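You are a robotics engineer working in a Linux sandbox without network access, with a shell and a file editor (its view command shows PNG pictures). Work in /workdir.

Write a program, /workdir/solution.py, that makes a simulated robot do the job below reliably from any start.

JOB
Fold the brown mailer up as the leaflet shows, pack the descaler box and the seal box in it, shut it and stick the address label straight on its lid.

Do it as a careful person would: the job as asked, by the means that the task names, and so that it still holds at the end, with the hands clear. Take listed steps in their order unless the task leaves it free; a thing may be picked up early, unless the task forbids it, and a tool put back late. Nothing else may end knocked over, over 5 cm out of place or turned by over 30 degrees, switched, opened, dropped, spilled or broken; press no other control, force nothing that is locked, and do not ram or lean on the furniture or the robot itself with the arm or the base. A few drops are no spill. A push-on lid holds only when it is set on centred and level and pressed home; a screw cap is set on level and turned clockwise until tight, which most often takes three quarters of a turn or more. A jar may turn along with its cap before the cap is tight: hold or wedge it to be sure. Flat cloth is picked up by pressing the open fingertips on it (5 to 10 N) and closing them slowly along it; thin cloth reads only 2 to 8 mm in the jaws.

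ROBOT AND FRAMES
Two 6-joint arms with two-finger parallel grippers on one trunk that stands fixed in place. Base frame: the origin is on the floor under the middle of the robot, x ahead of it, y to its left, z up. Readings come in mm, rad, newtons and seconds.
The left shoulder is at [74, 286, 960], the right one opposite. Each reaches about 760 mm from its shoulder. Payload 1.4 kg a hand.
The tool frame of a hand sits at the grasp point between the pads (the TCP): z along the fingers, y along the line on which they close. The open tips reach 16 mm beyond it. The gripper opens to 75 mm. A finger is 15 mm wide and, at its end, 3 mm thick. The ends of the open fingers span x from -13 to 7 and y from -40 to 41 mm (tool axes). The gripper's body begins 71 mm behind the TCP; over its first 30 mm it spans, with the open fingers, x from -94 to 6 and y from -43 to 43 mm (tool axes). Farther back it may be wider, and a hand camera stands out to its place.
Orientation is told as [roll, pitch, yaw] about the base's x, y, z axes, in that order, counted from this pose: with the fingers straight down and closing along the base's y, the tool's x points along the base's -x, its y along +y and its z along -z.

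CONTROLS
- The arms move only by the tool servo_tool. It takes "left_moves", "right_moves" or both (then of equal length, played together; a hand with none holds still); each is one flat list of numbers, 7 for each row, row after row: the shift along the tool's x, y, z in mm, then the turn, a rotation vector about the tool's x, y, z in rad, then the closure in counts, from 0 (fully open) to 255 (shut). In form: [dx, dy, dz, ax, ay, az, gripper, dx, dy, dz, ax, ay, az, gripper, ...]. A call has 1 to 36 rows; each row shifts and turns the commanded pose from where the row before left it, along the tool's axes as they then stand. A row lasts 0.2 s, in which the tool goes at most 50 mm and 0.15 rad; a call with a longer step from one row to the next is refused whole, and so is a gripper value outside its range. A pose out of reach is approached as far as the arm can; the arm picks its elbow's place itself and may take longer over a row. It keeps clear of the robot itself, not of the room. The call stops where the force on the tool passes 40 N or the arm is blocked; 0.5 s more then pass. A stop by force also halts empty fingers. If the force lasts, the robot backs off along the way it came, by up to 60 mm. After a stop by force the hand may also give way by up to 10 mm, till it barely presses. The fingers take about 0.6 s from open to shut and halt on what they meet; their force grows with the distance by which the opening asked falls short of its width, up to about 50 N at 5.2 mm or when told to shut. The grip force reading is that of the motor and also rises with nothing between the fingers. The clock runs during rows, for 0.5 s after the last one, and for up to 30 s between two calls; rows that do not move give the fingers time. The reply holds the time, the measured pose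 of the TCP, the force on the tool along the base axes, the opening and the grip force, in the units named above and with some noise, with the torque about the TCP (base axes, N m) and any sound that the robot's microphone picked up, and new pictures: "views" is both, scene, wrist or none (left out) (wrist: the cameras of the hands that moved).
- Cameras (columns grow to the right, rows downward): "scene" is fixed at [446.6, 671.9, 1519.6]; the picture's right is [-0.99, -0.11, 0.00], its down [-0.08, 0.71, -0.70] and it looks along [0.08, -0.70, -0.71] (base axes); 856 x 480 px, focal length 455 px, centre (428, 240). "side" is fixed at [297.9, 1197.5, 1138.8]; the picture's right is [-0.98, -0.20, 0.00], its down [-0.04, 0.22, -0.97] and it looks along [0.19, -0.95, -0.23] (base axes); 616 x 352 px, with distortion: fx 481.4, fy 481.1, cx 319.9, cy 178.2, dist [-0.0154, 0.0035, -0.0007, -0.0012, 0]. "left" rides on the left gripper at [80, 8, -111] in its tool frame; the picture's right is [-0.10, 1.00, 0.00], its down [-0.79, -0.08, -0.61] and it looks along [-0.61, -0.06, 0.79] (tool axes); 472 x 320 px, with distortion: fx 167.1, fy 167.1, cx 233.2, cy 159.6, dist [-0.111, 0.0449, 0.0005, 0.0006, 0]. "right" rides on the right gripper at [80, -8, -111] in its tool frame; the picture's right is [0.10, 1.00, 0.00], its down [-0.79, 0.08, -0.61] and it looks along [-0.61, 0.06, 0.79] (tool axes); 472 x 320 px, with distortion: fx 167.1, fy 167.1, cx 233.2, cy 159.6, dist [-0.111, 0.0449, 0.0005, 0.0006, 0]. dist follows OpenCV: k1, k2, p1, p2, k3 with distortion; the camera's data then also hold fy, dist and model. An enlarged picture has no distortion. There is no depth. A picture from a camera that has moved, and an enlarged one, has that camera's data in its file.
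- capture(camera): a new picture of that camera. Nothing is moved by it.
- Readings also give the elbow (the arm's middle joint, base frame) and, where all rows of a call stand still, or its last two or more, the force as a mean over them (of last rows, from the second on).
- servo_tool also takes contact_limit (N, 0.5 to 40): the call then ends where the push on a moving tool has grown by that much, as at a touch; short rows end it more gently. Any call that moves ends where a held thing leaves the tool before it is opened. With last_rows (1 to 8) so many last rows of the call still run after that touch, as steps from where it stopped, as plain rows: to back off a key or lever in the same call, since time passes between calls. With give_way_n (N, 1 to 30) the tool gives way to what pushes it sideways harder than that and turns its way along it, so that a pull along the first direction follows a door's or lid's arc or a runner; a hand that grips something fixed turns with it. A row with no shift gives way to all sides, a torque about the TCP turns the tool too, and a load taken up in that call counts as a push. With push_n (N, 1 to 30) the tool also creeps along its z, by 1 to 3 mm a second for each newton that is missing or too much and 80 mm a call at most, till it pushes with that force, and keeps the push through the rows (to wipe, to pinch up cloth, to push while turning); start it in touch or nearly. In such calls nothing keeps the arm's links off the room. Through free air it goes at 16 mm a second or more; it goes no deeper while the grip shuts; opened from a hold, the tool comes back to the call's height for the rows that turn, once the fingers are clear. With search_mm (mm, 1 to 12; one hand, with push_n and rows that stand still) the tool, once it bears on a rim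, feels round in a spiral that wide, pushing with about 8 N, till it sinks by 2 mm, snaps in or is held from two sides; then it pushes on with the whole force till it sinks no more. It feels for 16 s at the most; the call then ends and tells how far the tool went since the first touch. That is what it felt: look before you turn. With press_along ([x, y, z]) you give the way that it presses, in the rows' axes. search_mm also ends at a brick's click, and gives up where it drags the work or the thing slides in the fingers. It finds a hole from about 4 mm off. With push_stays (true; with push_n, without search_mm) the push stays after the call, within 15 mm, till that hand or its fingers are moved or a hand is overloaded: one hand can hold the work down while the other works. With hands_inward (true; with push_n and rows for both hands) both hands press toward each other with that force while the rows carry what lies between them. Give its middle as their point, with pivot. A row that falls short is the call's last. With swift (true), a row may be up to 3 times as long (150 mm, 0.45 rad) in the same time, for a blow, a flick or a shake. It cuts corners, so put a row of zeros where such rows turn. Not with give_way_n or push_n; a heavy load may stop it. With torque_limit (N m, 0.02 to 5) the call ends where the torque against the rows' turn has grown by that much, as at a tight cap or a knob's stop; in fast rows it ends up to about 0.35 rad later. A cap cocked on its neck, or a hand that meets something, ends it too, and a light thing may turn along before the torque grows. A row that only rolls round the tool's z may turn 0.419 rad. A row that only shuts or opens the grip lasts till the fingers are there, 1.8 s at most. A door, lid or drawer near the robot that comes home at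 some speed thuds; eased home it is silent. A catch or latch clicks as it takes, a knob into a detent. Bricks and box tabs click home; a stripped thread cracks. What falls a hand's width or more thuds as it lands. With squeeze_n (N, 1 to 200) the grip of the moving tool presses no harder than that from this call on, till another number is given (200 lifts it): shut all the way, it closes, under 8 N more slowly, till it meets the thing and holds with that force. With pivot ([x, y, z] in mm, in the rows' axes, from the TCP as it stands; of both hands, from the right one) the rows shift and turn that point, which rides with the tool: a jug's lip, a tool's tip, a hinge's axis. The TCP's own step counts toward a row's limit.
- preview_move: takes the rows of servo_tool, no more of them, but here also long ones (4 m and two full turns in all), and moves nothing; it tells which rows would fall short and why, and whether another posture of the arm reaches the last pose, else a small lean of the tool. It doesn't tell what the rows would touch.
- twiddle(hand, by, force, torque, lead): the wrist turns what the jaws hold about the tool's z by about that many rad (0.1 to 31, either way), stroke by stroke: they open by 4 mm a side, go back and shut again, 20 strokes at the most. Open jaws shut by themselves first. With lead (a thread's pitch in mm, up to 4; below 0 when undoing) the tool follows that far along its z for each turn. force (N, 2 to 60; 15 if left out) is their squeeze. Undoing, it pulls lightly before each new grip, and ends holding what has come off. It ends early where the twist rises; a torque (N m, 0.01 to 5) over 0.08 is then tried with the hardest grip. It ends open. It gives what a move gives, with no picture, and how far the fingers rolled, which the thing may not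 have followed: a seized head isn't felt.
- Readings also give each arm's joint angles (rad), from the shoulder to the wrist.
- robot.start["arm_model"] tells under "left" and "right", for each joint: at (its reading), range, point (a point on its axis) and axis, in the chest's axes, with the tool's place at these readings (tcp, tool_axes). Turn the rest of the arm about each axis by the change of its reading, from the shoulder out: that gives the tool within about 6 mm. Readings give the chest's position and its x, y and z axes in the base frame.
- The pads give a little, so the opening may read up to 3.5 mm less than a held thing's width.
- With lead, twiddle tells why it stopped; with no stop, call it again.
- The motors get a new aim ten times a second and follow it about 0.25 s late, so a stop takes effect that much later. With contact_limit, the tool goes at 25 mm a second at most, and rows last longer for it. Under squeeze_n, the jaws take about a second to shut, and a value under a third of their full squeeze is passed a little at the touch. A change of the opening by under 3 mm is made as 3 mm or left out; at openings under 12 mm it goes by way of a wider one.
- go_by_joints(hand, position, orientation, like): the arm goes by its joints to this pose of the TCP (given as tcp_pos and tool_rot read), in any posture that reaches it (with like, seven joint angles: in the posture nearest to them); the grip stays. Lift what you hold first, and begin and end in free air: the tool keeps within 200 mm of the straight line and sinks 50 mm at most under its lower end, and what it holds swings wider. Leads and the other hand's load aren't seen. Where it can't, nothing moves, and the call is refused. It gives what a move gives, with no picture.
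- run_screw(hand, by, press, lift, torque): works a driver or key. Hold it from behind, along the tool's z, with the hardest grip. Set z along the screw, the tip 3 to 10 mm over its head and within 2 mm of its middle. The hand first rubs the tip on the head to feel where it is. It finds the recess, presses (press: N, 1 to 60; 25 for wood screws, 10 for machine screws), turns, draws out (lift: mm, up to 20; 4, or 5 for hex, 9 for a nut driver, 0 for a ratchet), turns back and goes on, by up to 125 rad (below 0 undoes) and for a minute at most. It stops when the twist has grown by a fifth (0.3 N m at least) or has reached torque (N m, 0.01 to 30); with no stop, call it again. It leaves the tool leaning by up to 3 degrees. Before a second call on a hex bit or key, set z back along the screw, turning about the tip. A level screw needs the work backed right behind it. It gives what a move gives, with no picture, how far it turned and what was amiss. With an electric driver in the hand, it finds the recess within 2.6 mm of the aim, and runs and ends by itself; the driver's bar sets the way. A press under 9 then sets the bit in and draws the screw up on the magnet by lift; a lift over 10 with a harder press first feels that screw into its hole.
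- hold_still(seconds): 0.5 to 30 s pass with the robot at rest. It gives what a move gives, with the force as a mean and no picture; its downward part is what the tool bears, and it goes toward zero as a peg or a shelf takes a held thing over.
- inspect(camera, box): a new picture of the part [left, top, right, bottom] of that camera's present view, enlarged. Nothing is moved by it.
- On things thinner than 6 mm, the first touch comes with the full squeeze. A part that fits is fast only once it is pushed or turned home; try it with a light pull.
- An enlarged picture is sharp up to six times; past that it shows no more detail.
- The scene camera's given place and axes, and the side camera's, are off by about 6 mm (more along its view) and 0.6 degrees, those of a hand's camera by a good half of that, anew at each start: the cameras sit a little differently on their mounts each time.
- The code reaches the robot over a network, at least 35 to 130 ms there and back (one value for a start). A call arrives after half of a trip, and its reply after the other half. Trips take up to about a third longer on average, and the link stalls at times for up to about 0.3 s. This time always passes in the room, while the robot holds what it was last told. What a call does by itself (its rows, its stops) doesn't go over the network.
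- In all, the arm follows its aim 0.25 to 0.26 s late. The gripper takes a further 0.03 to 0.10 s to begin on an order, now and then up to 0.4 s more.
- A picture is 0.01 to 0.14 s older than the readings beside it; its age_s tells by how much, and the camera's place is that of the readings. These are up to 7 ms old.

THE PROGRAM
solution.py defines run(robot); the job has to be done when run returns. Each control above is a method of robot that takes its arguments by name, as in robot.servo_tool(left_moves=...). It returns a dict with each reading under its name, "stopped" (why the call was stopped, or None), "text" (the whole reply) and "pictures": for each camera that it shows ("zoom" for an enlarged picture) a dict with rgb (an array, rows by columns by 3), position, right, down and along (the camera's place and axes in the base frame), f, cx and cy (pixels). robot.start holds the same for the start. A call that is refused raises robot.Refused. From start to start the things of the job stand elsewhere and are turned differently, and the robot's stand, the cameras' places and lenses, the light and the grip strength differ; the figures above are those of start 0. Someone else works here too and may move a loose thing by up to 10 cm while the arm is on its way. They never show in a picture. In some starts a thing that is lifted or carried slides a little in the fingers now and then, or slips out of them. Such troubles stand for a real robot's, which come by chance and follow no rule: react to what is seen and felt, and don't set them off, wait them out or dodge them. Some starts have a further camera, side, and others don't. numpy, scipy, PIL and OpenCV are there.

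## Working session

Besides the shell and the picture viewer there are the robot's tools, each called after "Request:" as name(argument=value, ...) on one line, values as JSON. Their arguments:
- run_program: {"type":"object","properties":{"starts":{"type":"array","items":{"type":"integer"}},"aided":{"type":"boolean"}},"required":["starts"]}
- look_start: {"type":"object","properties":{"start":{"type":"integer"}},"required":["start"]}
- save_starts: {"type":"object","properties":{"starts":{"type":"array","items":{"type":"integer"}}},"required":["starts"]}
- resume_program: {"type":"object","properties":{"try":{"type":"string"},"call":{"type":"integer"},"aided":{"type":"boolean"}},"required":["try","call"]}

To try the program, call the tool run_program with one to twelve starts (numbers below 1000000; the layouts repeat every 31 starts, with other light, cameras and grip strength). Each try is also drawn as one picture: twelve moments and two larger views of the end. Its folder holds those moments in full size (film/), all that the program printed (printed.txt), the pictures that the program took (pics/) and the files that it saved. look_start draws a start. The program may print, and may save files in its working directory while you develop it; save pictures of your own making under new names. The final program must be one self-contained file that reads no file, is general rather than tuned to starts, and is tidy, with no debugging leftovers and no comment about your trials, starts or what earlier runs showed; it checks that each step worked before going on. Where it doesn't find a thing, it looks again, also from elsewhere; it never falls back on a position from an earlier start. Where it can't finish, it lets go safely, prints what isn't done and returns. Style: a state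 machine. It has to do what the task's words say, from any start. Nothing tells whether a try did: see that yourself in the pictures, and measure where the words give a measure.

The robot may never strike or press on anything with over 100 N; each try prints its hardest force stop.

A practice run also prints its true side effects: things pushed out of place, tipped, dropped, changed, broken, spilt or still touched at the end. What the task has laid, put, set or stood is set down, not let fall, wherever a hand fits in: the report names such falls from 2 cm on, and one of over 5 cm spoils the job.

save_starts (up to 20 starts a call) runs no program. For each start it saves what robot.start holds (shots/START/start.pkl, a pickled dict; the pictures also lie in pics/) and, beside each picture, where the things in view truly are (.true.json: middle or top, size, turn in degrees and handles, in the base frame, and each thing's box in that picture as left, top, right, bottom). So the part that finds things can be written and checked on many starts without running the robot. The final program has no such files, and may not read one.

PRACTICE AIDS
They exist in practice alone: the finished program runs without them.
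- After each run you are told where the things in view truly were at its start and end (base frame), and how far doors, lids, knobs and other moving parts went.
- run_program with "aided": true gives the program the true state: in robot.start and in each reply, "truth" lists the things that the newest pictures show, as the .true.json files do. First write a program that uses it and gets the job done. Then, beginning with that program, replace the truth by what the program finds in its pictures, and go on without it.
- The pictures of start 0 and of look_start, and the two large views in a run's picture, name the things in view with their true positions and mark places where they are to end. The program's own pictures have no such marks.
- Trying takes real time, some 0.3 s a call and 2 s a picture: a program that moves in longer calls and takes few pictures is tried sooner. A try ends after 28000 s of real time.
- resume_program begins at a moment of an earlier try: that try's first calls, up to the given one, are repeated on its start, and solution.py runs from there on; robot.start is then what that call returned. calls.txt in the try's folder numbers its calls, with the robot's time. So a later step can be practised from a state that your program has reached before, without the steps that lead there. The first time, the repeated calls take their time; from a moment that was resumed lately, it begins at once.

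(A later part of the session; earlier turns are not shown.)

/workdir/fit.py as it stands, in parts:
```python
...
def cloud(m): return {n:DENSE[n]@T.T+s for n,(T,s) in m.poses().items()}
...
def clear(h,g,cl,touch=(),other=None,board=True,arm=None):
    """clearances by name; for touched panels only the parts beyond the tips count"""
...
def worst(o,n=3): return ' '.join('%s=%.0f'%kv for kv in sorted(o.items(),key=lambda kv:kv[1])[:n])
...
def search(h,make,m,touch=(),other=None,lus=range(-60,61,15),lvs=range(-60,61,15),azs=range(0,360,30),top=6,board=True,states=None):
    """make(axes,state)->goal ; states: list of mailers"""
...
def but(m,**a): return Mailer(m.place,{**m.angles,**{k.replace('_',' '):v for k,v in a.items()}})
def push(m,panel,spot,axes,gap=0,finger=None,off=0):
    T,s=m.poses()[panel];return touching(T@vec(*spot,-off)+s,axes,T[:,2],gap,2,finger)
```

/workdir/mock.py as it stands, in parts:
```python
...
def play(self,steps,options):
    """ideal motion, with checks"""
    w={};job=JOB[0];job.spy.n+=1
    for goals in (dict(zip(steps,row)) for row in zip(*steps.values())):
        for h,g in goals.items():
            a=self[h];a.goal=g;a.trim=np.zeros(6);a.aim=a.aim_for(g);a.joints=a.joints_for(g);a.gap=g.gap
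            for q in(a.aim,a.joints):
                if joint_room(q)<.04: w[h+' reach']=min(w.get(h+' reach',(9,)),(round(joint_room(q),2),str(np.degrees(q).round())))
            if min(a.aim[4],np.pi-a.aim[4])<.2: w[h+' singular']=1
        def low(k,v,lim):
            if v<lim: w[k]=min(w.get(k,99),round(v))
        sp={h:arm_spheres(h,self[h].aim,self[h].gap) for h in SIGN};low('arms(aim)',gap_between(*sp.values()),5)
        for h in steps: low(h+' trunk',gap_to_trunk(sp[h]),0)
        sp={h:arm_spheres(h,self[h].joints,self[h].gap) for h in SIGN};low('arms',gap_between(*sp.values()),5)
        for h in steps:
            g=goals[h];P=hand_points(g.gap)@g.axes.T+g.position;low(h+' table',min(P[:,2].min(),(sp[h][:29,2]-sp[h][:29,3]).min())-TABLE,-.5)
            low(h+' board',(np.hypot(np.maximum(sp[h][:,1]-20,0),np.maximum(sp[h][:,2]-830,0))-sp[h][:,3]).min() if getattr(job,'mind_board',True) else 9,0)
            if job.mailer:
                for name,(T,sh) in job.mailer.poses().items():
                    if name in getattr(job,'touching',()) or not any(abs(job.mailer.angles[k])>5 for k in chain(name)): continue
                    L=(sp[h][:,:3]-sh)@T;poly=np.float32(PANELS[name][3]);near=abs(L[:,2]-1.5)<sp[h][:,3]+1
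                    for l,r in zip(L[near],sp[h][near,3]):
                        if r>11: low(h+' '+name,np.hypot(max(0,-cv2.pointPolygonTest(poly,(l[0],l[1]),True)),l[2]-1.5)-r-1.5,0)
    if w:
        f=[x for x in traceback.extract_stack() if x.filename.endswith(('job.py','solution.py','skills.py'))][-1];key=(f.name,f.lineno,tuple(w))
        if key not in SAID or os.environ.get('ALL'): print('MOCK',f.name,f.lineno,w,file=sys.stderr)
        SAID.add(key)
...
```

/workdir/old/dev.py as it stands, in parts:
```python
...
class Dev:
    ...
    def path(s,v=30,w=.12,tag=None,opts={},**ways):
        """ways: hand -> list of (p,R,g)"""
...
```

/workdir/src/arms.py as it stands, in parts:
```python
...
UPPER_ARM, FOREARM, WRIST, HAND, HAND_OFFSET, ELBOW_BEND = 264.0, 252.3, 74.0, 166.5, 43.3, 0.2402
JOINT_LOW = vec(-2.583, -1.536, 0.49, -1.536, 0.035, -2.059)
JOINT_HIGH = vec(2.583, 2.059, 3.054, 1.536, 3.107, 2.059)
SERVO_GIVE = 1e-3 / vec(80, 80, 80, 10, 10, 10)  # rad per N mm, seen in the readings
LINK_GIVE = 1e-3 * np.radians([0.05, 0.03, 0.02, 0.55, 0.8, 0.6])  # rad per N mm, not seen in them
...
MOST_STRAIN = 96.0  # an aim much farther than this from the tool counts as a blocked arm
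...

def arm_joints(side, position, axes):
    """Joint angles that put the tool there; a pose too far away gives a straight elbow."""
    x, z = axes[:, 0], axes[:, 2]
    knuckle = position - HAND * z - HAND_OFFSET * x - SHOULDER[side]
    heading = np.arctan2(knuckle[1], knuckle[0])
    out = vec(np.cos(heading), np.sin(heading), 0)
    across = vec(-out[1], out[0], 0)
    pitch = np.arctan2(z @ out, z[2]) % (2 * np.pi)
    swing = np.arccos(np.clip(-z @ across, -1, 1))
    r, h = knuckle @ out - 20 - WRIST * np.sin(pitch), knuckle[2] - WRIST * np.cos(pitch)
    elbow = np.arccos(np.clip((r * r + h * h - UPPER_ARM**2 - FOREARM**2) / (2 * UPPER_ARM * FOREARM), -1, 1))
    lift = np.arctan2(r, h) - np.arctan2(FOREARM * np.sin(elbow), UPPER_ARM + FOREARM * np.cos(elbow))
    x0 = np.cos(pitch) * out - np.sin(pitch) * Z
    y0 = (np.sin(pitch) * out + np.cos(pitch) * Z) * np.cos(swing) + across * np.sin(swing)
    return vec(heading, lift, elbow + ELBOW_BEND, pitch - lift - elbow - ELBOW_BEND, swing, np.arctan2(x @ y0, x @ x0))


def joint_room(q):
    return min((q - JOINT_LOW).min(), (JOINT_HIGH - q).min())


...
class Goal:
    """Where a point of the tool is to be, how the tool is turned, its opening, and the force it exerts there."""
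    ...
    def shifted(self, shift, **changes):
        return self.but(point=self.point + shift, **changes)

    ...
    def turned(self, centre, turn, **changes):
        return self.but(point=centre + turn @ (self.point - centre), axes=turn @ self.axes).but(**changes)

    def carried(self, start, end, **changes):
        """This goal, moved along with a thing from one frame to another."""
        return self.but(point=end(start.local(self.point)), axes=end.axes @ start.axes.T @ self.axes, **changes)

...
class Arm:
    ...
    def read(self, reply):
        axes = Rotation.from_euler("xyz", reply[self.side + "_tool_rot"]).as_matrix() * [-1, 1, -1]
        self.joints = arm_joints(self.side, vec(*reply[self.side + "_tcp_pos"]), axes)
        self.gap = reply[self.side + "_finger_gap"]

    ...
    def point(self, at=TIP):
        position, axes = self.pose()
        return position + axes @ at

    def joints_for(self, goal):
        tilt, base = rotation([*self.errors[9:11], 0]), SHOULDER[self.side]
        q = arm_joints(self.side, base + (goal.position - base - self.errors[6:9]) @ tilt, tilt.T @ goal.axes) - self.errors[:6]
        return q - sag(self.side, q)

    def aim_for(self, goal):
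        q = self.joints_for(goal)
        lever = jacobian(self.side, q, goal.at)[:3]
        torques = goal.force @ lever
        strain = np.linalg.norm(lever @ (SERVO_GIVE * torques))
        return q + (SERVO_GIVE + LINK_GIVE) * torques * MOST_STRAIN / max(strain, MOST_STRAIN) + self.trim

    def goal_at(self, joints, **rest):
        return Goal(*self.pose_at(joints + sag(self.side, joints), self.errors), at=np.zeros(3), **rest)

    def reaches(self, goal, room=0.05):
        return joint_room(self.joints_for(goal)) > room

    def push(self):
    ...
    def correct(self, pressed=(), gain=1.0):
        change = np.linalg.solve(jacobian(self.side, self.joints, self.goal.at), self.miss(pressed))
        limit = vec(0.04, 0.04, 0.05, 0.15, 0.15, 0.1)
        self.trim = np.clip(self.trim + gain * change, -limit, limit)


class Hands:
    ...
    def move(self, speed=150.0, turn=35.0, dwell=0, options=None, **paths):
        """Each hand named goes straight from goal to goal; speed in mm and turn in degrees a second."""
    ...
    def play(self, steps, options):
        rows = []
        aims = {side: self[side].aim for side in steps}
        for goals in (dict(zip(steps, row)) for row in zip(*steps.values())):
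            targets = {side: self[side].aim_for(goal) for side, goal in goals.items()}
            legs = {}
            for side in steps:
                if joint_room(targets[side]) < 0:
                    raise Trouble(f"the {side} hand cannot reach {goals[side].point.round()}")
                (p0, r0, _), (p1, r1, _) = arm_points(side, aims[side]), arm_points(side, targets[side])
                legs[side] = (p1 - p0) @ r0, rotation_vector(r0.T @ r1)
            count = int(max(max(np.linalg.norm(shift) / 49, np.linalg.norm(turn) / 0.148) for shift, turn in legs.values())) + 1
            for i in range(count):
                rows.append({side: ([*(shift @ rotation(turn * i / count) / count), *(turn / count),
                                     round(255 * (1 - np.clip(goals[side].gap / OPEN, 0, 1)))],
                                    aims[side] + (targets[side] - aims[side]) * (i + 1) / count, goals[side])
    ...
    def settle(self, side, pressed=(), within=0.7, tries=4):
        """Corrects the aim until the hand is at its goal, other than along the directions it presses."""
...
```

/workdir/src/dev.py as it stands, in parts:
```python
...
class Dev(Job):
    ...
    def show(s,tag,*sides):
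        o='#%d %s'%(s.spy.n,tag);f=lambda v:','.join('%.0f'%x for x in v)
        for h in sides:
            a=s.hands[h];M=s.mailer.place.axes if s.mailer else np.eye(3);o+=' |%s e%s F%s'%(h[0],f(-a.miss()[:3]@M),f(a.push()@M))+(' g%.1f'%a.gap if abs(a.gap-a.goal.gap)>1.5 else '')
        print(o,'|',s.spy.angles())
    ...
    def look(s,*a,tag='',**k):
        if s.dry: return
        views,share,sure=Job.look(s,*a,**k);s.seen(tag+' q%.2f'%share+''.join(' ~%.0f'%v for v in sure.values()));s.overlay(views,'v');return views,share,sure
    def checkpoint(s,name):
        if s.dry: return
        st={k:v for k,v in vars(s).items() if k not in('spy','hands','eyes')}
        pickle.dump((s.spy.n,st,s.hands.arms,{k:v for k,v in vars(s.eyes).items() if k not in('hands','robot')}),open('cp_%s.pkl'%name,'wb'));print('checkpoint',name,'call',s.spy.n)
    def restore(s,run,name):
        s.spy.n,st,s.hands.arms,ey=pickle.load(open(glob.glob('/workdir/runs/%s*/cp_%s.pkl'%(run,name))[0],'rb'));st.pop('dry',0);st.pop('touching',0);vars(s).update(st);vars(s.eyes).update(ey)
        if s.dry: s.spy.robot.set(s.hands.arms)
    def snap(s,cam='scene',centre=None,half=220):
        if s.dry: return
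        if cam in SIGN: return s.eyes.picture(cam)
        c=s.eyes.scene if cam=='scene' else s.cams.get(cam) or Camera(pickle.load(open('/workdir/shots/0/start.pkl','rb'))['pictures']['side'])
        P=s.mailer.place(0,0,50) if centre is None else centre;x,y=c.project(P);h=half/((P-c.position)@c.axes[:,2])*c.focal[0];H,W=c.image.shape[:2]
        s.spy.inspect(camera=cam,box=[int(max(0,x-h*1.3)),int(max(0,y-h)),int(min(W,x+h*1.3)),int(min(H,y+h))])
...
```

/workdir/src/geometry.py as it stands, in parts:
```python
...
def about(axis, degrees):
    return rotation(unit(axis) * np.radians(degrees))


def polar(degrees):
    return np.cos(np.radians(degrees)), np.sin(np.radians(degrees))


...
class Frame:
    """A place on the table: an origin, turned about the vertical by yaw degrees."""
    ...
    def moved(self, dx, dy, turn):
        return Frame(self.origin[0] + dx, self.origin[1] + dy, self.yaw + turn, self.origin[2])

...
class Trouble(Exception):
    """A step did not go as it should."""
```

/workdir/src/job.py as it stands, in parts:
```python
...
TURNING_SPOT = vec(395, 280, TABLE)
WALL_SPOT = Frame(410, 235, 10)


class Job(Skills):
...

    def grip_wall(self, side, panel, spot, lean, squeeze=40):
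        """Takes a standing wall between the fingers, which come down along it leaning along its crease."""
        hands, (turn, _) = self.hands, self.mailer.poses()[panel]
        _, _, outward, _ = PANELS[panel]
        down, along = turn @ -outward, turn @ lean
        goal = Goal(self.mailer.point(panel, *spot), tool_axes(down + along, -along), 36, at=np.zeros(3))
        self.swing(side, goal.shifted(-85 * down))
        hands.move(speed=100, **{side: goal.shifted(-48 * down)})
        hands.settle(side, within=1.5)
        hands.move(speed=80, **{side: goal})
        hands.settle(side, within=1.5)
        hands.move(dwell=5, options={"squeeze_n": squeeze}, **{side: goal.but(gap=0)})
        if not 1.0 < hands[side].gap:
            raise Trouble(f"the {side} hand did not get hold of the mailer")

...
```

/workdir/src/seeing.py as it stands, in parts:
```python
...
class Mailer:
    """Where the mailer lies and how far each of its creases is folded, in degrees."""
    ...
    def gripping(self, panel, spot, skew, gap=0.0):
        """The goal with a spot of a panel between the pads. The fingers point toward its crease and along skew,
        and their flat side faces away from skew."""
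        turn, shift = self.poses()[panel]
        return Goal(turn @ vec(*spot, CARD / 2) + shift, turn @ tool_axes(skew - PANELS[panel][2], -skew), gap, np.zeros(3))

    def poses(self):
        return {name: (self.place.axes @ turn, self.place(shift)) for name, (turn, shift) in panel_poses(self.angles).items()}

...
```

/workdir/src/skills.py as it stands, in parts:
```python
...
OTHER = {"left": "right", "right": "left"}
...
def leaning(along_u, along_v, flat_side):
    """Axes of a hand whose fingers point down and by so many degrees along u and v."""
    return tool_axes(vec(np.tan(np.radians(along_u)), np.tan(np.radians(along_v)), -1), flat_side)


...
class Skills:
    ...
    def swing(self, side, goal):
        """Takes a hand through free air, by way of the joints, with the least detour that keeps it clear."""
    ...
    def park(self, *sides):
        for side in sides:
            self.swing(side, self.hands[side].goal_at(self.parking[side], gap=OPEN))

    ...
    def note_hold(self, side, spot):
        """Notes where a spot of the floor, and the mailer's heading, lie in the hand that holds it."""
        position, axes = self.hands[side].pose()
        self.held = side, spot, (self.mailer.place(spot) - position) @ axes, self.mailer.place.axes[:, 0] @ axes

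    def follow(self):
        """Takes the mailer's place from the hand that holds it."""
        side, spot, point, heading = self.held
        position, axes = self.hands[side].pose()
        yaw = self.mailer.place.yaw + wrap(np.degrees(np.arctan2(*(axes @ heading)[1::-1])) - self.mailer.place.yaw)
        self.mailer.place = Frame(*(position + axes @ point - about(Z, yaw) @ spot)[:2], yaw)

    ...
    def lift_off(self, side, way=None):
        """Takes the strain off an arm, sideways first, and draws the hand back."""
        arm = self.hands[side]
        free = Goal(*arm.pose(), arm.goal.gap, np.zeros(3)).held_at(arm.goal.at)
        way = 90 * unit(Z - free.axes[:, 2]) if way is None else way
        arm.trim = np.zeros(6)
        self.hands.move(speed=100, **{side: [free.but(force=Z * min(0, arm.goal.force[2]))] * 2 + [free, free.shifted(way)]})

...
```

```bash
cd /workdir && cat > /tmp/s1.py <<'EOF'
import sys; sys.path.insert(0,'/workdir')
from fit import *
t=lambda a:np.tan(np.radians(a))
place=Frame(415,330,-90)
m=Mailer(place,dict(front=90,back=68,lid=-20));hold=m.gripping('front',(-62,-101),t(18)*U,3);print(worst(clear('left',hold,cloud(m),('front',))))
m=but(m,right_back_ear=76,back=68);ear='right front ear'
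for A in ((0,45),(80,110,140)):
    st=[but(m,right_front_ear=a) for a in A];print(A)
    search('right',lambda ax,s:push(s,ear,(139,-92),ax),m,(ear,),hold,states=st,top=5,lus=range(-60,-10,10),lvs=range(-10,40,10),azs=range(0,360,20))
EOF
python3 /tmp/s1.py
```

```text
front=6 joint=8 left front ear=17
(0, 45)
   (-50, 20, 240) board=21 right front ear=22 front=23 joint=34
   (-50, 30, 240) board=20 right front ear=24 front=26 joint=32
   (-50, 20, 60) board=20 right front ear=22 front=23 joint=27
   (-50, 10, 60) right front ear=20 board=23 joint=25 front=25
   (-50, 10, 240) right front ear=20 board=20 front=22 table=35
(80, 110, 140)
   (-50, 30, 240) front=10 right back ear=11 right front ear=14 joint=32
   (-50, 30, 260) right front ear=9 front=11 right back ear=13 right wing=36
   (-60, 30, 260) right back ear=9 board=15 front=16 right front ear=17
   (-50, 10, 320) right back ear=9 front=11 right front ear=13 joint=24
   (-50, 0, 340) front=8 right front ear=13 right back ear=14 joint=15
```

```bash
cd /workdir && python3 - <<'EOF'
s=open('src/job.py').read()
s=s[:s.index("    def grip_wall")]
s+='''    def close_on(self, side, goal, least=1.2, squeeze=40):
        self.hands.move(dwell=5, options={"squeeze_n": squeeze}, **{side: goal.but(gap=0)})
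        if self.hands[side].gap < least:
            raise Trouble(f"the {side} hand closed on nothing")

    def grip_wall(self, side, panel, spot, skew):
        """Takes a standing wall between the fingers, which come down along it."""
        hands, goal = self.hands, self.mailer.gripping(panel, spot, skew, 36)
        up = self.mailer.poses()[panel][0] @ PANELS[panel][2]
        self.swing(side, goal.shifted(85 * up))
        hands.move(speed=100, **{side: goal.shifted(48 * up)})
        hands.settle(side, within=1.5)
        hands.move(speed=80, **{side: goal})
        hands.settle(side, within=1.5)
        self.close_on(side, goal)

    def bend(self, side, panel, degrees):
        """Folds the panel that a hand holds to an angle."""
        goal, (_, hinge, outward, _) = self.hands[side].goal, PANELS[panel]
        centre, crease = self.mailer.point(panel, *hinge), self.mailer.poses()[panel][0] @ np.cross(outward, Z)
        self.hands.move(speed=60, **{side: [goal.turned(centre, about(crease, (degrees - self.mailer.angles[panel]) * t)) for t in (0.5, 1)]})
        self.mailer.angles[panel] = degrees

    def carry(self, side, target, lift=5.0):
        """The hand that holds the mailer lifts it a little and sets it down in another place."""
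        goal, place = self.hands[side].goal.but(force=(0, 0, 0)), self.mailer.place
        shift, turn = target.origin - place.origin, target.yaw - place.yaw
        path = [goal.carried(place, place.moved(*shift[:2] * t, turn * t).raised(lift)) for t in np.linspace(0, 1, 2 + int(abs(turn) / 15))]
        self.mailer.place = target
        self.hands.move(speed=100, turn=30, **{side: path})
        self.hands.settle(side, within=1.5)
        self.hands.move(speed=40, **{side: path[-1].shifted(-lift * Z, force=-HOLD_DOWN * Z)})

    def fold_ear(self, side, ear, leans, most=140):
        hands = self.hands
        wall, _, outward, _ = PANELS[ear]
        s, spot = outward[0], (139 * outward[0], 90 * PANELS[wall][2][1])

        def pushing(angle, off=0.0):
            inward, backward, facing = (np.interp(angle, (20, 90), pair) for pair in zip(*leans))
            axes = leaning(-s * inward, backward, about(Z, -s * facing) @ -V)
            return self.pushing(ear, spot, self.mailer.place.axes @ axes, angle, off=off)

        self.follow()
        ready = pushing(self.mailer.angles[ear], 30)
        self.swing(side, ready.shifted(self.mailer.place.axes @ outward * 60 + 40 * Z))
        hands.move(speed=100, **{side: ready})
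        hands.settle(side, within=2)
        self.show("ready", side)
        for angles in ((15, 30), (45, 60, 75), (90, 105), (120, most - 8), (most,)):
            self.follow()
            self.mailer.angles[wall] += np.clip(90 - self.mailer.angles[wall], 0, 2)
            hands.move(speed=60, **{side: [pushing(angle) for angle in angles]})
            hands[side].correct(gain=0.5)
            self.show(f"ear {angles[-1]}", side)
        hands.move(speed=80, **{side: [pushing(angle, 2) for angle in (most - 15, 105, 85)]})
        self.lift_off(side, -70 * hands[side].goal.axes[:, 2])
        self.mailer.angles[ear] = 0.54 * most

    def raise_side(self, side, target):
        """Scoops up a side's inner wall, grips it, and draws the outer wall up by it while the mailer slides to the target."""
        hands, holder, s = self.hands, OTHER[side], SIGN[side]
        self.follow()
        mailer, down, skew = self.mailer, hands[holder].goal, 0.65 * V

        def folded(outer, rolled, place=None):
            return mailer.folded({f"{side} outer": outer, f"{side} rim": rolled, f"{side} inner": 0}, place)

        place, lifted = mailer.place, mailer.place.raised(8, vec(-230 * s, 0, 0), about(V, -1.5 * s))
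        outward, axes = s * place.axes[:, 0], folded(0, 62).gripping(f"{side} inner", (0, 0), skew).axes
        pad = vec(0, np.sign(axes[:, 1] @ outward) * 30, 6)

        def on_edge(angle, off=0.0):
            along, up = polar(angle)
            return Goal(place(s * (162 + (68 + off) * along), -8, 14 * along + 68 * up), axes, 60, pad, 0 * Z if off else -1.5 * (along * outward + up * Z))

        self.swing(side, on_edge(0, 14).shifted(60 * Z))
        hands.move(speed=80, **{side: on_edge(0, 14), holder: down.carried(place, lifted, force=Z)})
        hands.settle(side, within=2)
        self.show("beside", side, holder)
        hands.move(speed=40, **{side: [on_edge(0), on_edge(12)]})
        self.show("on edge", side, holder)
        hands.move(speed=60, **{side: [on_edge(angle) for angle in (28, 45, 60)], holder: down})
        self.show("scooped", side, holder)
        self.follow()
        grasp = folded(0, 62).gripping(f"{side} inner", (212 * s, -8), skew, 60)
        hands.move(speed=60, **{side: grasp})
        hands.settle(side, within=2)
        self.close_on(side, grasp)
        self.show("gripped", side)
        place = mailer.place
        for share, outer, rolled in ((0.3, 25, 45), (0.65, 50, 30), (1, 75, 12), (1, 97, -6)):
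            there = place.moved(*(target.origin - place.origin)[:2] * share, (target.yaw - place.yaw) * share)
            raised = folded(outer, rolled, there)
            pull = 2.5 * raised.poses()[f"{side} outer"][0][:, 2]
            hands.move(speed=80, **{side: raised.gripping(f"{side} inner", (212 * s, -8), skew).but(force=pull),
                                    holder: down.carried(place, there, force=-4 * Z if share < 1 else down.force)})
            self.show(f"outer {outer}", side, holder)
        self.follow()
        self.mailer = folded(55, 38, mailer.place)
        grasp = self.mailer.gripping(f"{side} inner", (212 * s, -8), skew)
        hands.move(speed=80, **{side: [folded(75, 17).gripping(f"{side} inner", (212 * s, -8), skew), grasp]})
        hands.move(dwell=2, **{side: grasp.but(gap=40)})
        hands.move(**{side: grasp.shifted(50 * Z, gap=40)})

    def straddling(self, side, outer_tip, lean, gap, force=0.0):
        """The goal with the fingers across a side wall, the outer fingertip at a distance from the middle and a height."""
        s, place = SIGN[side], self.mailer.place
        axes = place.axes @ about(V, s * lean) @ leaning(0, 33, -V)
        at = TIP + Y * gap / 2 * np.sign(axes[:, 1] @ place.axes[:, 0] * s)
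        return Goal(place(s * outer_tip[0], 8, outer_tip[1]), axes, gap, at, place.axes @ (-s * force * U))
'''
s=s.replace("WALL_SPOT = Frame(410, 235, 10)\n","WALL_SPOT = Frame(410, 235, 10)\nHOLD_DOWN = 10.0\n")
open('src/job.py','w').write(s)
EOF
cat > solution.py <<'EOF'
import sys; sys.path.insert(0,'/workdir/src')
from dev import *
@experiment
def run(d):
    d.restore('040_start0','F');H=d.hands
    d.park('right')
    d.touching=('front',)
    d.grip_wall('left','front',(-62,-101),.27*U)
    d.bend('left','front',90);d.note_hold('left',vec(-62,-61.5,0))
    d.touching=tuple(PANELS);d.carry('left',Frame(418,330,-88));d.show('carried','left');d.touching=('front',)
    d.look({'back':8,'lid':8},8)
    d.touching=('front','right back ear');d.fold_ear('right','right back ear',((45,18,15),(45,42,35)));d.show('ear1','left','right')
    d.touching=('front','right front ear');d.fold_ear('right','right front ear',((50,20,25),(50,28,25)));d.show('ear2','left','right')
    d.follow();d.look({'back':8,'lid':8,'right front ear':12,'right back ear':12},4)
    d.checkpoint('E')
    d.touching=('front','right inner','right outer','right rim')
    d.raise_side('right',Frame(395,238,-78));d.show('released');d.snap('side')
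    d.look({'back':8,'lid':8,'right outer':10,'right rim':20},4);d.checkpoint('S')
EOF
python3 mock.py 0
```

```text
mock done
```

Request:
resume_program(try="040_start0", call=201, aided=true)

```text
start 0: the program ran to its end; ended at 370 s after 16 calls; force stops 0; side effects: sp box front is still touched; picture: runs/046_start0/film.png
truly, at the start (base frame, mm): brown mailer middle [424.0, 115.0, 741.0], turned -84.0 degrees; descaler box middle [561.0, -416.0, 762.0], turned -17.0 degrees; brown mailer inside top [428.0, 115.0, 743.0], turned -84.0 degrees; seal box middle [586.0, -335.0, 761.0], turned -17.0 degrees; address label middle [616.0, -241.0, 827.0], turned -17.0 degrees; brown mailer right front ear middle [345.0, -16.0, 741.0], turned to -0.0 degrees (shut 90.0, open 0.0); brown mailer front wall middle [332.0, 106.0, 741.0], turned to 0.0 degrees (shut 90.0, open 0.0); brown mailer right outer wall middle [437.0, -15.0, 741.0], turned to 0.0 degrees (shut 90.0, open 0.0); brown mailer right wall top middle [440.0, -49.0, 741.0], turned to 0.0 degrees (shut 90.0, open 0.0); brown mailer left front ear middle [321.0, 228.0, 741.0], turned to -0.0 degrees (shut 90.0, open 0.0); brown mailer right inner wall middle [443.0, -84.0, 741.0], turned to 0.0 degrees (shut 90.0, open 0.0); brown mailer left outer wall middle [412.0, 244.0, 741.0], turned to 0.0 degrees (shut 90.0, open 0.0); brown mailer right back ear middle [527.0, 2.0, 741.0], turned to 0.0 degrees (shut 90.0, open 0.0); brown mailer back wall middle [517.0, 124.0, 741.0], turned to -0.0 degrees (shut 90.0, open 0.0); brown mailer left wall top middle [408.0, 279.0, 741.0], turned to 0.0 degrees (shut 90.0, open 0.0); brown mailer left inner wall middle [405.0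, 313.0, 741.0], turned to 0.0 degrees (shut 90.0, open 0.0)
truly, at the end (base frame, mm): brown mailer middle [416.0, 330.0, 742.0], turned -88.0 degrees; descaler box middle [561.0, -416.0, 762.0], turned -17.0 degrees; brown mailer inside top [420.0, 330.0, 743.0], turned -88.0 degrees; seal box middle [586.0, -335.0, 761.0], turned -17.0 degrees; address label middle [616.0, -241.0, 827.0], turned -17.0 degrees; brown mailer left front ear middle [350.0, 451.0, 772.0], turned to -1.0 degrees (shut 90.0, open 0.0); brown mailer front wall middle [354.0, 328.0, 773.0], turned to 90.0 degrees (shut 90.0, open 0.0); brown mailer right back ear middle [497.0, 211.0, 768.0], turned to -7.0 degrees (shut 90.0, open 0.0); brown mailer left outer wall middle [411.0, 460.0, 742.0], turned to 0.1 degrees (shut 90.0, open 0.0); brown mailer right lid wing middle [549.0, 224.0, 843.0], turned to -0.0 degrees (shut 90.0, open 0.0); brown mailer left wall top middle [410.0, 495.0, 742.0], turned to -0.0 degrees (shut 90.0, open 0.0); brown mailer right inner wall middle [422.0, 131.0, 742.0], turned to 0.0 degrees (shut 90.0, open 0.0); brown mailer right wall top middle [421.0, 166.0, 742.0], turned to -0.0 degrees (shut 90.0, open 0.0); brown mailer right outer wall middle [420.0, 200.0, 742.0], turned to 0.1 degrees (shut 90.0, open 0.0); brown mailer back wall middle [490.0, 333.0, 770.0], turned to 66.1 degrees (shut 90.0, open 0.0); brown mailer left back ear middle [488.0, 455.0, 768.0], turned to -7.1 degrees (shut 90.0, open 0.0)
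truly, parts that move: brown mailer right front ear turns from 90 (shut) to 0 (open) degrees: -0 at the start, -1 to -0 on the way, -1 at the end; brown mailer front wall turns from 90 (shut) to 0 (open) degrees: 0 at the start, 0 to 90 on the way, 90 at the end; brown mailer right outer wall turns from 90 (shut) to 0 (open) degrees: 0 at the start, 0 to 0.1 on the way, 0.1 at the end; brown mailer right wall top turns from 90 (shut) to 0 (open) degrees: 0 at the start, 0 to 0 on the way, -0 at the end; brown mailer left front ear turns from 90 (shut) to 0 (open) degrees: -0 at the start, -1 to -0 on the way, -1 at the end; brown mailer right inner wall turns from 90 (shut) to 0 (open) degrees: 0 at the start, 0 to 0 on the way, 0 at the end; brown mailer left outer wall turns from 90 (shut) to 0 (open) degrees: 0 at the start, 0 to 0.1 on the way, 0.1 at the end; brown mailer right back ear turns from 90 (shut) to 0 (open) degrees: 0 at the start, -7.1 to 0 on the way, -7 at the end
#213 carried |l e2,1,-3 F0,-0,-9 g2.3 | 416,330,741 y-88 B=66 F=90 lbe=-7 lfe=-1 LID=-19 rbe?-7 rfe=-1
   seen  q0.81 ~1 ~1 [416.8 327.8] -88.0 front=90 back=66 lid=-19 flap=-1 lfe=-2 lbe=-2 rbe=-8
TROUBLE the right hand cannot reach [529. 182. 762.] ['File "solution.py", line 12, in run', 'File "/workdir/src/job.py", line 128, in fold_ear']
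#216 trouble |l e2,0,-3 F0,-0,-9 g2.3 |r e-2,3,0 F-0,0,0 | 416,330,742 y-88 B=66 F=90 lbe=-7 lfe=-1 LID?-19 rbe=-7 rfe?-1
```

```bash
cd /workdir && python3 - <<'EOF'
s=open('src/arms.py').read()
s=s.replace('''def arm_joints(side, position, axes):
    """Joint angles that put the tool there; a pose too far away gives a straight elbow."""''','''def arm_joints(side, position, axes, straightest=0.0):
    """Joint angles that put the tool there; for a pose too far away the elbow is as straight as is allowed."""''')
s=s.replace("(2 * UPPER_ARM * FOREARM), -1, 1))","(2 * UPPER_ARM * FOREARM), -1, np.cos(straightest)))")
s=s.replace("tilt.T @ goal.axes) - self.errors[:6]","tilt.T @ goal.axes, 0.29) - self.errors[:6]")
s=s.replace('''        return q + (SERVO_GIVE + LINK_GIVE) * torques * MOST_STRAIN / max(strain, MOST_STRAIN) + self.trim
''','''        aim = q + (SERVO_GIVE + LINK_GIVE) * torques * MOST_STRAIN / max(strain, MOST_STRAIN) + self.trim
        return np.clip(aim, JOINT_LOW + 0.01, JOINT_HIGH - 0.01)
''')
s=s.replace('''    def reaches(self, goal, room=0.05):
        return joint_room(self.joints_for(goal)) > room
''','''    def reaches(self, goal):
        """Whether the arm comes at least near to a goal."""
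        joints = self.joints_for(goal)
        return joint_room(joints) > -0.15 and np.linalg.norm(self.goal_at(joints).position - goal.position) < 20
''')
s=s.replace("if joint_room(targets[side]) < 0:","if not self[side].reaches(goals[side]):")
open('src/arms.py','w').write(s)
s=open('mock.py').read()
s=s.replace("if joint_room(q)<.04:","if joint_room(q)<.1:")
open('mock.py','w').write(s)
s=open('solution.py').read()
s=s.replace("Frame(418,330,-88)","Frame(412,300,-92)").replace("    d.touching=('front','right inner'","    d.touching=tuple(PANELS);d.carry('left',Frame(400,335,-86))\n    d.touching=('front','right inner'")
open('solution.py','w').write(s)
EOF
python3 mock.py 0
```

```text
mock done
```

Request:
resume_program(try="040_start0", call=201, aided=true)

```text
start 0: the program ran to its end; ended at 437 s after 70 calls; force stops 0; side effects: sp box front is still touched; picture: runs/047_start0/film.png
truly, at the start (base frame, mm): brown mailer middle [424.0, 115.0, 741.0], turned -84.0 degrees; descaler box middle [561.0, -416.0, 762.0], turned -17.0 degrees; brown mailer inside top [428.0, 115.0, 743.0], turned -84.0 degrees; seal box middle [586.0, -335.0, 761.0], turned -17.0 degrees; address label middle [616.0, -241.0, 827.0], turned -17.0 degrees; brown mailer right front ear middle [345.0, -16.0, 741.0], turned to -0.0 degrees (shut 90.0, open 0.0); brown mailer front wall middle [332.0, 106.0, 741.0], turned to 0.0 degrees (shut 90.0, open 0.0); brown mailer right outer wall middle [437.0, -15.0, 741.0], turned to 0.0 degrees (shut 90.0, open 0.0); brown mailer right wall top middle [440.0, -49.0, 741.0], turned to 0.0 degrees (shut 90.0, open 0.0); brown mailer left front ear middle [321.0, 228.0, 741.0], turned to -0.0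 degrees (shut 90.0, open 0.0); brown mailer right inner wall middle [443.0, -84.0, 741.0], turned to 0.0 degrees (shut 90.0, open 0.0); brown mailer left outer wall middle [412.0, 244.0, 741.0], turned to 0.0 degrees (shut 90.0, open 0.0); brown mailer right back ear middle [527.0, 2.0, 741.0], turned to 0.0 degrees (shut 90.0, open 0.0); brown mailer back wall middle [517.0, 124.0, 741.0], turned to -0.0 degrees (shut 90.0, open 0.0); brown mailer left wall top middle [408.0, 279.0, 741.0], turned to 0.0 degrees (shut 90.0, open 0.0); brown mailer left inner wall middle [405.0, 313.0, 741.0], turned to 0.0 degrees (shut 90.0, open 0.0)
truly, at the end (base frame, mm): brown mailer middle [407.0, 262.0, 741.0], turned -77.0 degrees; descaler box middle [561.0, -416.0, 762.0], turned -17.0 degrees; brown mailer inside top [411.0, 262.0, 743.0], turned -77.0 degrees; seal box middle [586.0, -335.0, 761.0], turned -17.0 degrees; address label middle [616.0, -241.0, 827.0], turned -17.0 degrees; brown mailer left front ear middle [318.0, 367.0, 772.0], turned to -1.0 degrees (shut 90.0, open 0.0); brown mailer front wall middle [346.0, 247.0, 773.0], turned to 86.7 degrees (shut 90.0, open 0.0); brown mailer left outer wall middle [378.0, 388.0, 742.0], turned to 0.6 degrees (shut 90.0, open 0.0); brown mailer right inner wall middle [449.0, 82.0, 788.0], turned to 31.0 degrees (shut 90.0, open 0.0); brown mailer right front ear middle [394.0, 153.0, 773.0], turned to 72.6 degrees (shut 90.0, open 0.0); brown mailer right wall top middle [444.0, 105.0, 763.0], turned to -0.2 degrees (shut 90.0, open 0.0); brown mailer right back ear middle [485.0, 172.0, 781.0], turned to 69.4 degrees (shut 90.0, open 0.0); brown mailer left wall top middle [370.0, 422.0, 742.0], turned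 to -0.0 degrees (shut 90.0, open 0.0); brown mailer right outer wall middle [436.0, 137.0, 752.0], turned to 19.2 degrees (shut 90.0, open 0.0); brown mailer back wall middle [483.0, 279.0, 769.0], turned to 58.6 degrees (shut 90.0, open 0.0); brown mailer left inner wall middle [363.0, 456.0, 742.0], turned to -0.0 degrees (shut 90.0, open 0.0)
truly, parts that move: brown mailer right front ear turns from 90 (shut) to 0 (open) degrees: -0 at the start, -1 to 142.4 on the way, 72.6 at the end; brown mailer front wall turns from 90 (shut) to 0 (open) degrees: 0 at the start, 0 to 91.5 on the way, 86.7 at the end; brown mailer right outer wall turns from 90 (shut) to 0 (open) degrees: 0 at the start, 0 to 47.7 on the way, 19.2 at the end; brown mailer right wall top turns from 90 (shut) to 0 (open) degrees: 0 at the start, -0.2 to 14.9 on the way, -0.2 at the end; brown mailer left front ear turns from 90 (shut) to 0 (open) degrees: -0 at the start, -1 to -0 on the way, -1 at the end; brown mailer right inner wall turns from 90 (shut) to 0 (open) degrees: 0 at the start, 0 to 66.9 on the way, 31 at the end; brown mailer left outer wall turns from 90 (shut) to 0 (open) degrees: 0 at the start, 0 to 0.8 on the way, 0.6 at the end; brown mailer right back ear turns from 90 (shut) to 0 (open) degrees: 0 at the start, -7.1 to 135.9 on the way, 69.4 at the end
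,8 F-3,2,-2 | 409,303,741 y-92 B=62 F=90 lbe?-7 lfe=-1 LID=-19 rbe=130 rfe=-1
#229 ear 140 |r e1,2,3 F-3,2,-1 | 409,303,741 y-92 B=61 F=90 lbe?-7 lfe=-1 LID=-19 rbe=135 rfe=-1
#231 ear1 |l e-1,-0,-1 F1,-0,-8 g2.3 |r e2,-0,-4 F0,0,1 | 409,303,742 y-92 B=58 F=90 lbe=-7 lfe=-1 LID?-19 rbe=69 rfe=-1
#235 ready |r e-1,-1,-0 F-0,-0,0 | 409,304,742 y-92 B=58 F=90 lbe=-7 lfe=-1 LID?-19 rbe?69 rfe=-1
#236 ear 30 |r e-3,-1,2 F-1,1,0 | 409,304,742 y-92 B=58 F=90 lbe=-7 lfe=-1 LID?-19 rbe=69 rfe=31
#237 ear 75 |r e-1,-4,0 F-2,1,-0 | 409,304,742 y-92 B=58 F=90 lbe=-7 lfe=-1 LID?-19 rbe=69 rfe=76
#238 ear 105 |r e0,4,2 F-2,-0,-0 | 409,304,742 y-92 B=58 F=90 lbe=-7 lfe=-1 LID?-19 rbe=69 rfe=105
#239 ear 132 |r e1,-0,-0 F-2,-0,-1 | 409,304,742 y-92 B=58 F=90 lbe=-7 lfe=-1 LID?-19 rbe=69 rfe=132
#240 ear 140 |r e0,-1,-1 F-1,-0,-0 | 409,304,742 y-92 B=58 F=90 lbe=-7 lfe=-1 LID?-19 rbe=69 rfe=142
#242 ear2 |l e-1,-0,-1 F1,-0,-8 g2.3 |r e1,0,-6 F1,-0,1 | 409,304,742 y-92 B=58 F=90 lbe=-7 lfe=-1 LID?-19 rbe=69 rfe=72
   seen  q0.70 ~1 ~1 ~24 ~3 [410.7 299.8] -92.0 front=90 back=58 lid=-20 flap=-1 lfe=-2 lbe=-2 rfe=76 rbe=73
checkpoint E call 245
#254 beside |r e1,1,-1 F-1,1,-2 |l e-2,-2,-4 F1,-0,3 g2.3 | 397,339,748 y-86 t4 B=58 F=86 lbe?-6 lfe=-1 LID?-19 rbe=69 rfe=72
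#255 on edge |r e3,-0,-10 F0,-1,2 |l e-2,-2,-4 F1,-0,3 g2.3 | 397,340,747 y-86 t4 B=58 F=86 lbe?-6 lfe=-1 LID?-19 rbe=69 rfe=72 RO=1
#256 scooped |r e26,-2,-20 F-3,0,-1 |l e-3,-3,-1 F0,-0,-10 g2.3 | 395,341,741 y-86 B=58 F=90 lbe=-5 lfe=-1 LID?-19 rbe=69 rfe=72 RI=10 RO=6 RT=11
#260 gripped |r e31,11,-5 F-8,3,-6 g7.8 | 396,350,741 y-83 B=58 F=90 lbe=-5 lfe=-1 LID?-19 rbe=69 rfe=72 RI=15 RT=10
#261 outer 25 |r e6,15,3 F-2,-1,1 g1.9 |l e-15,4,-1 F2,-0,-3 g2.3 | 403,326,741 y-82 B=58 F=89 lbe=-5 lfe=-1 LID?-19 rbe=69 rfe=72 RI=52 RO=4 RT=13
#262 outer 50 |r e12,18,-1 F-4,-2,1 g1.9 |l e-15,8,-1 F3,-1,-2 g2.3 | 407,291,742 y-80 B=58 F=87 lbe?-5 lfe=-1 LID?-19 rbe=69 rfe=73 RI=50 RO=19 RT=13
#263 outer 75 |r e19,21,-3 F-6,-3,-0 g2.1 |l e-21,8,-1 F4,-2,-7 g2.5 | 407,262,741 y-78 B=58 F=85 lbe?-5 lfe=-1 LID?-19 rbe=69 rfe=75 RI=50 RO=28 RT=14
#264 outer 97 |r e26,21,12 F-7,-0,-5 g2.1 |l e-21,8,-1 F4,-2,-7 g2.3 | 407,262,742 y-78 B=58 F=86 lbe?-5 lfe=-1 LID?-19 rbe=69 rfe=83 RI=42 RO=47 RT=9
#267 released | 407,262,742 y-77 B=58 F=86 lbe?-5 lfe=-1 LID?-19 rbe=69 rfe=72 RI=31 RO=19
   seen  q0.74 ~1 ~1 ~1 ~3 [408.5 257.5] -77.2 front=90 back=57 lid=-18 flap=-1 lfe=-2 lbe=-2 rfe=76 rbe=73 ro=19 rr=28
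checkpoint S call 271
```

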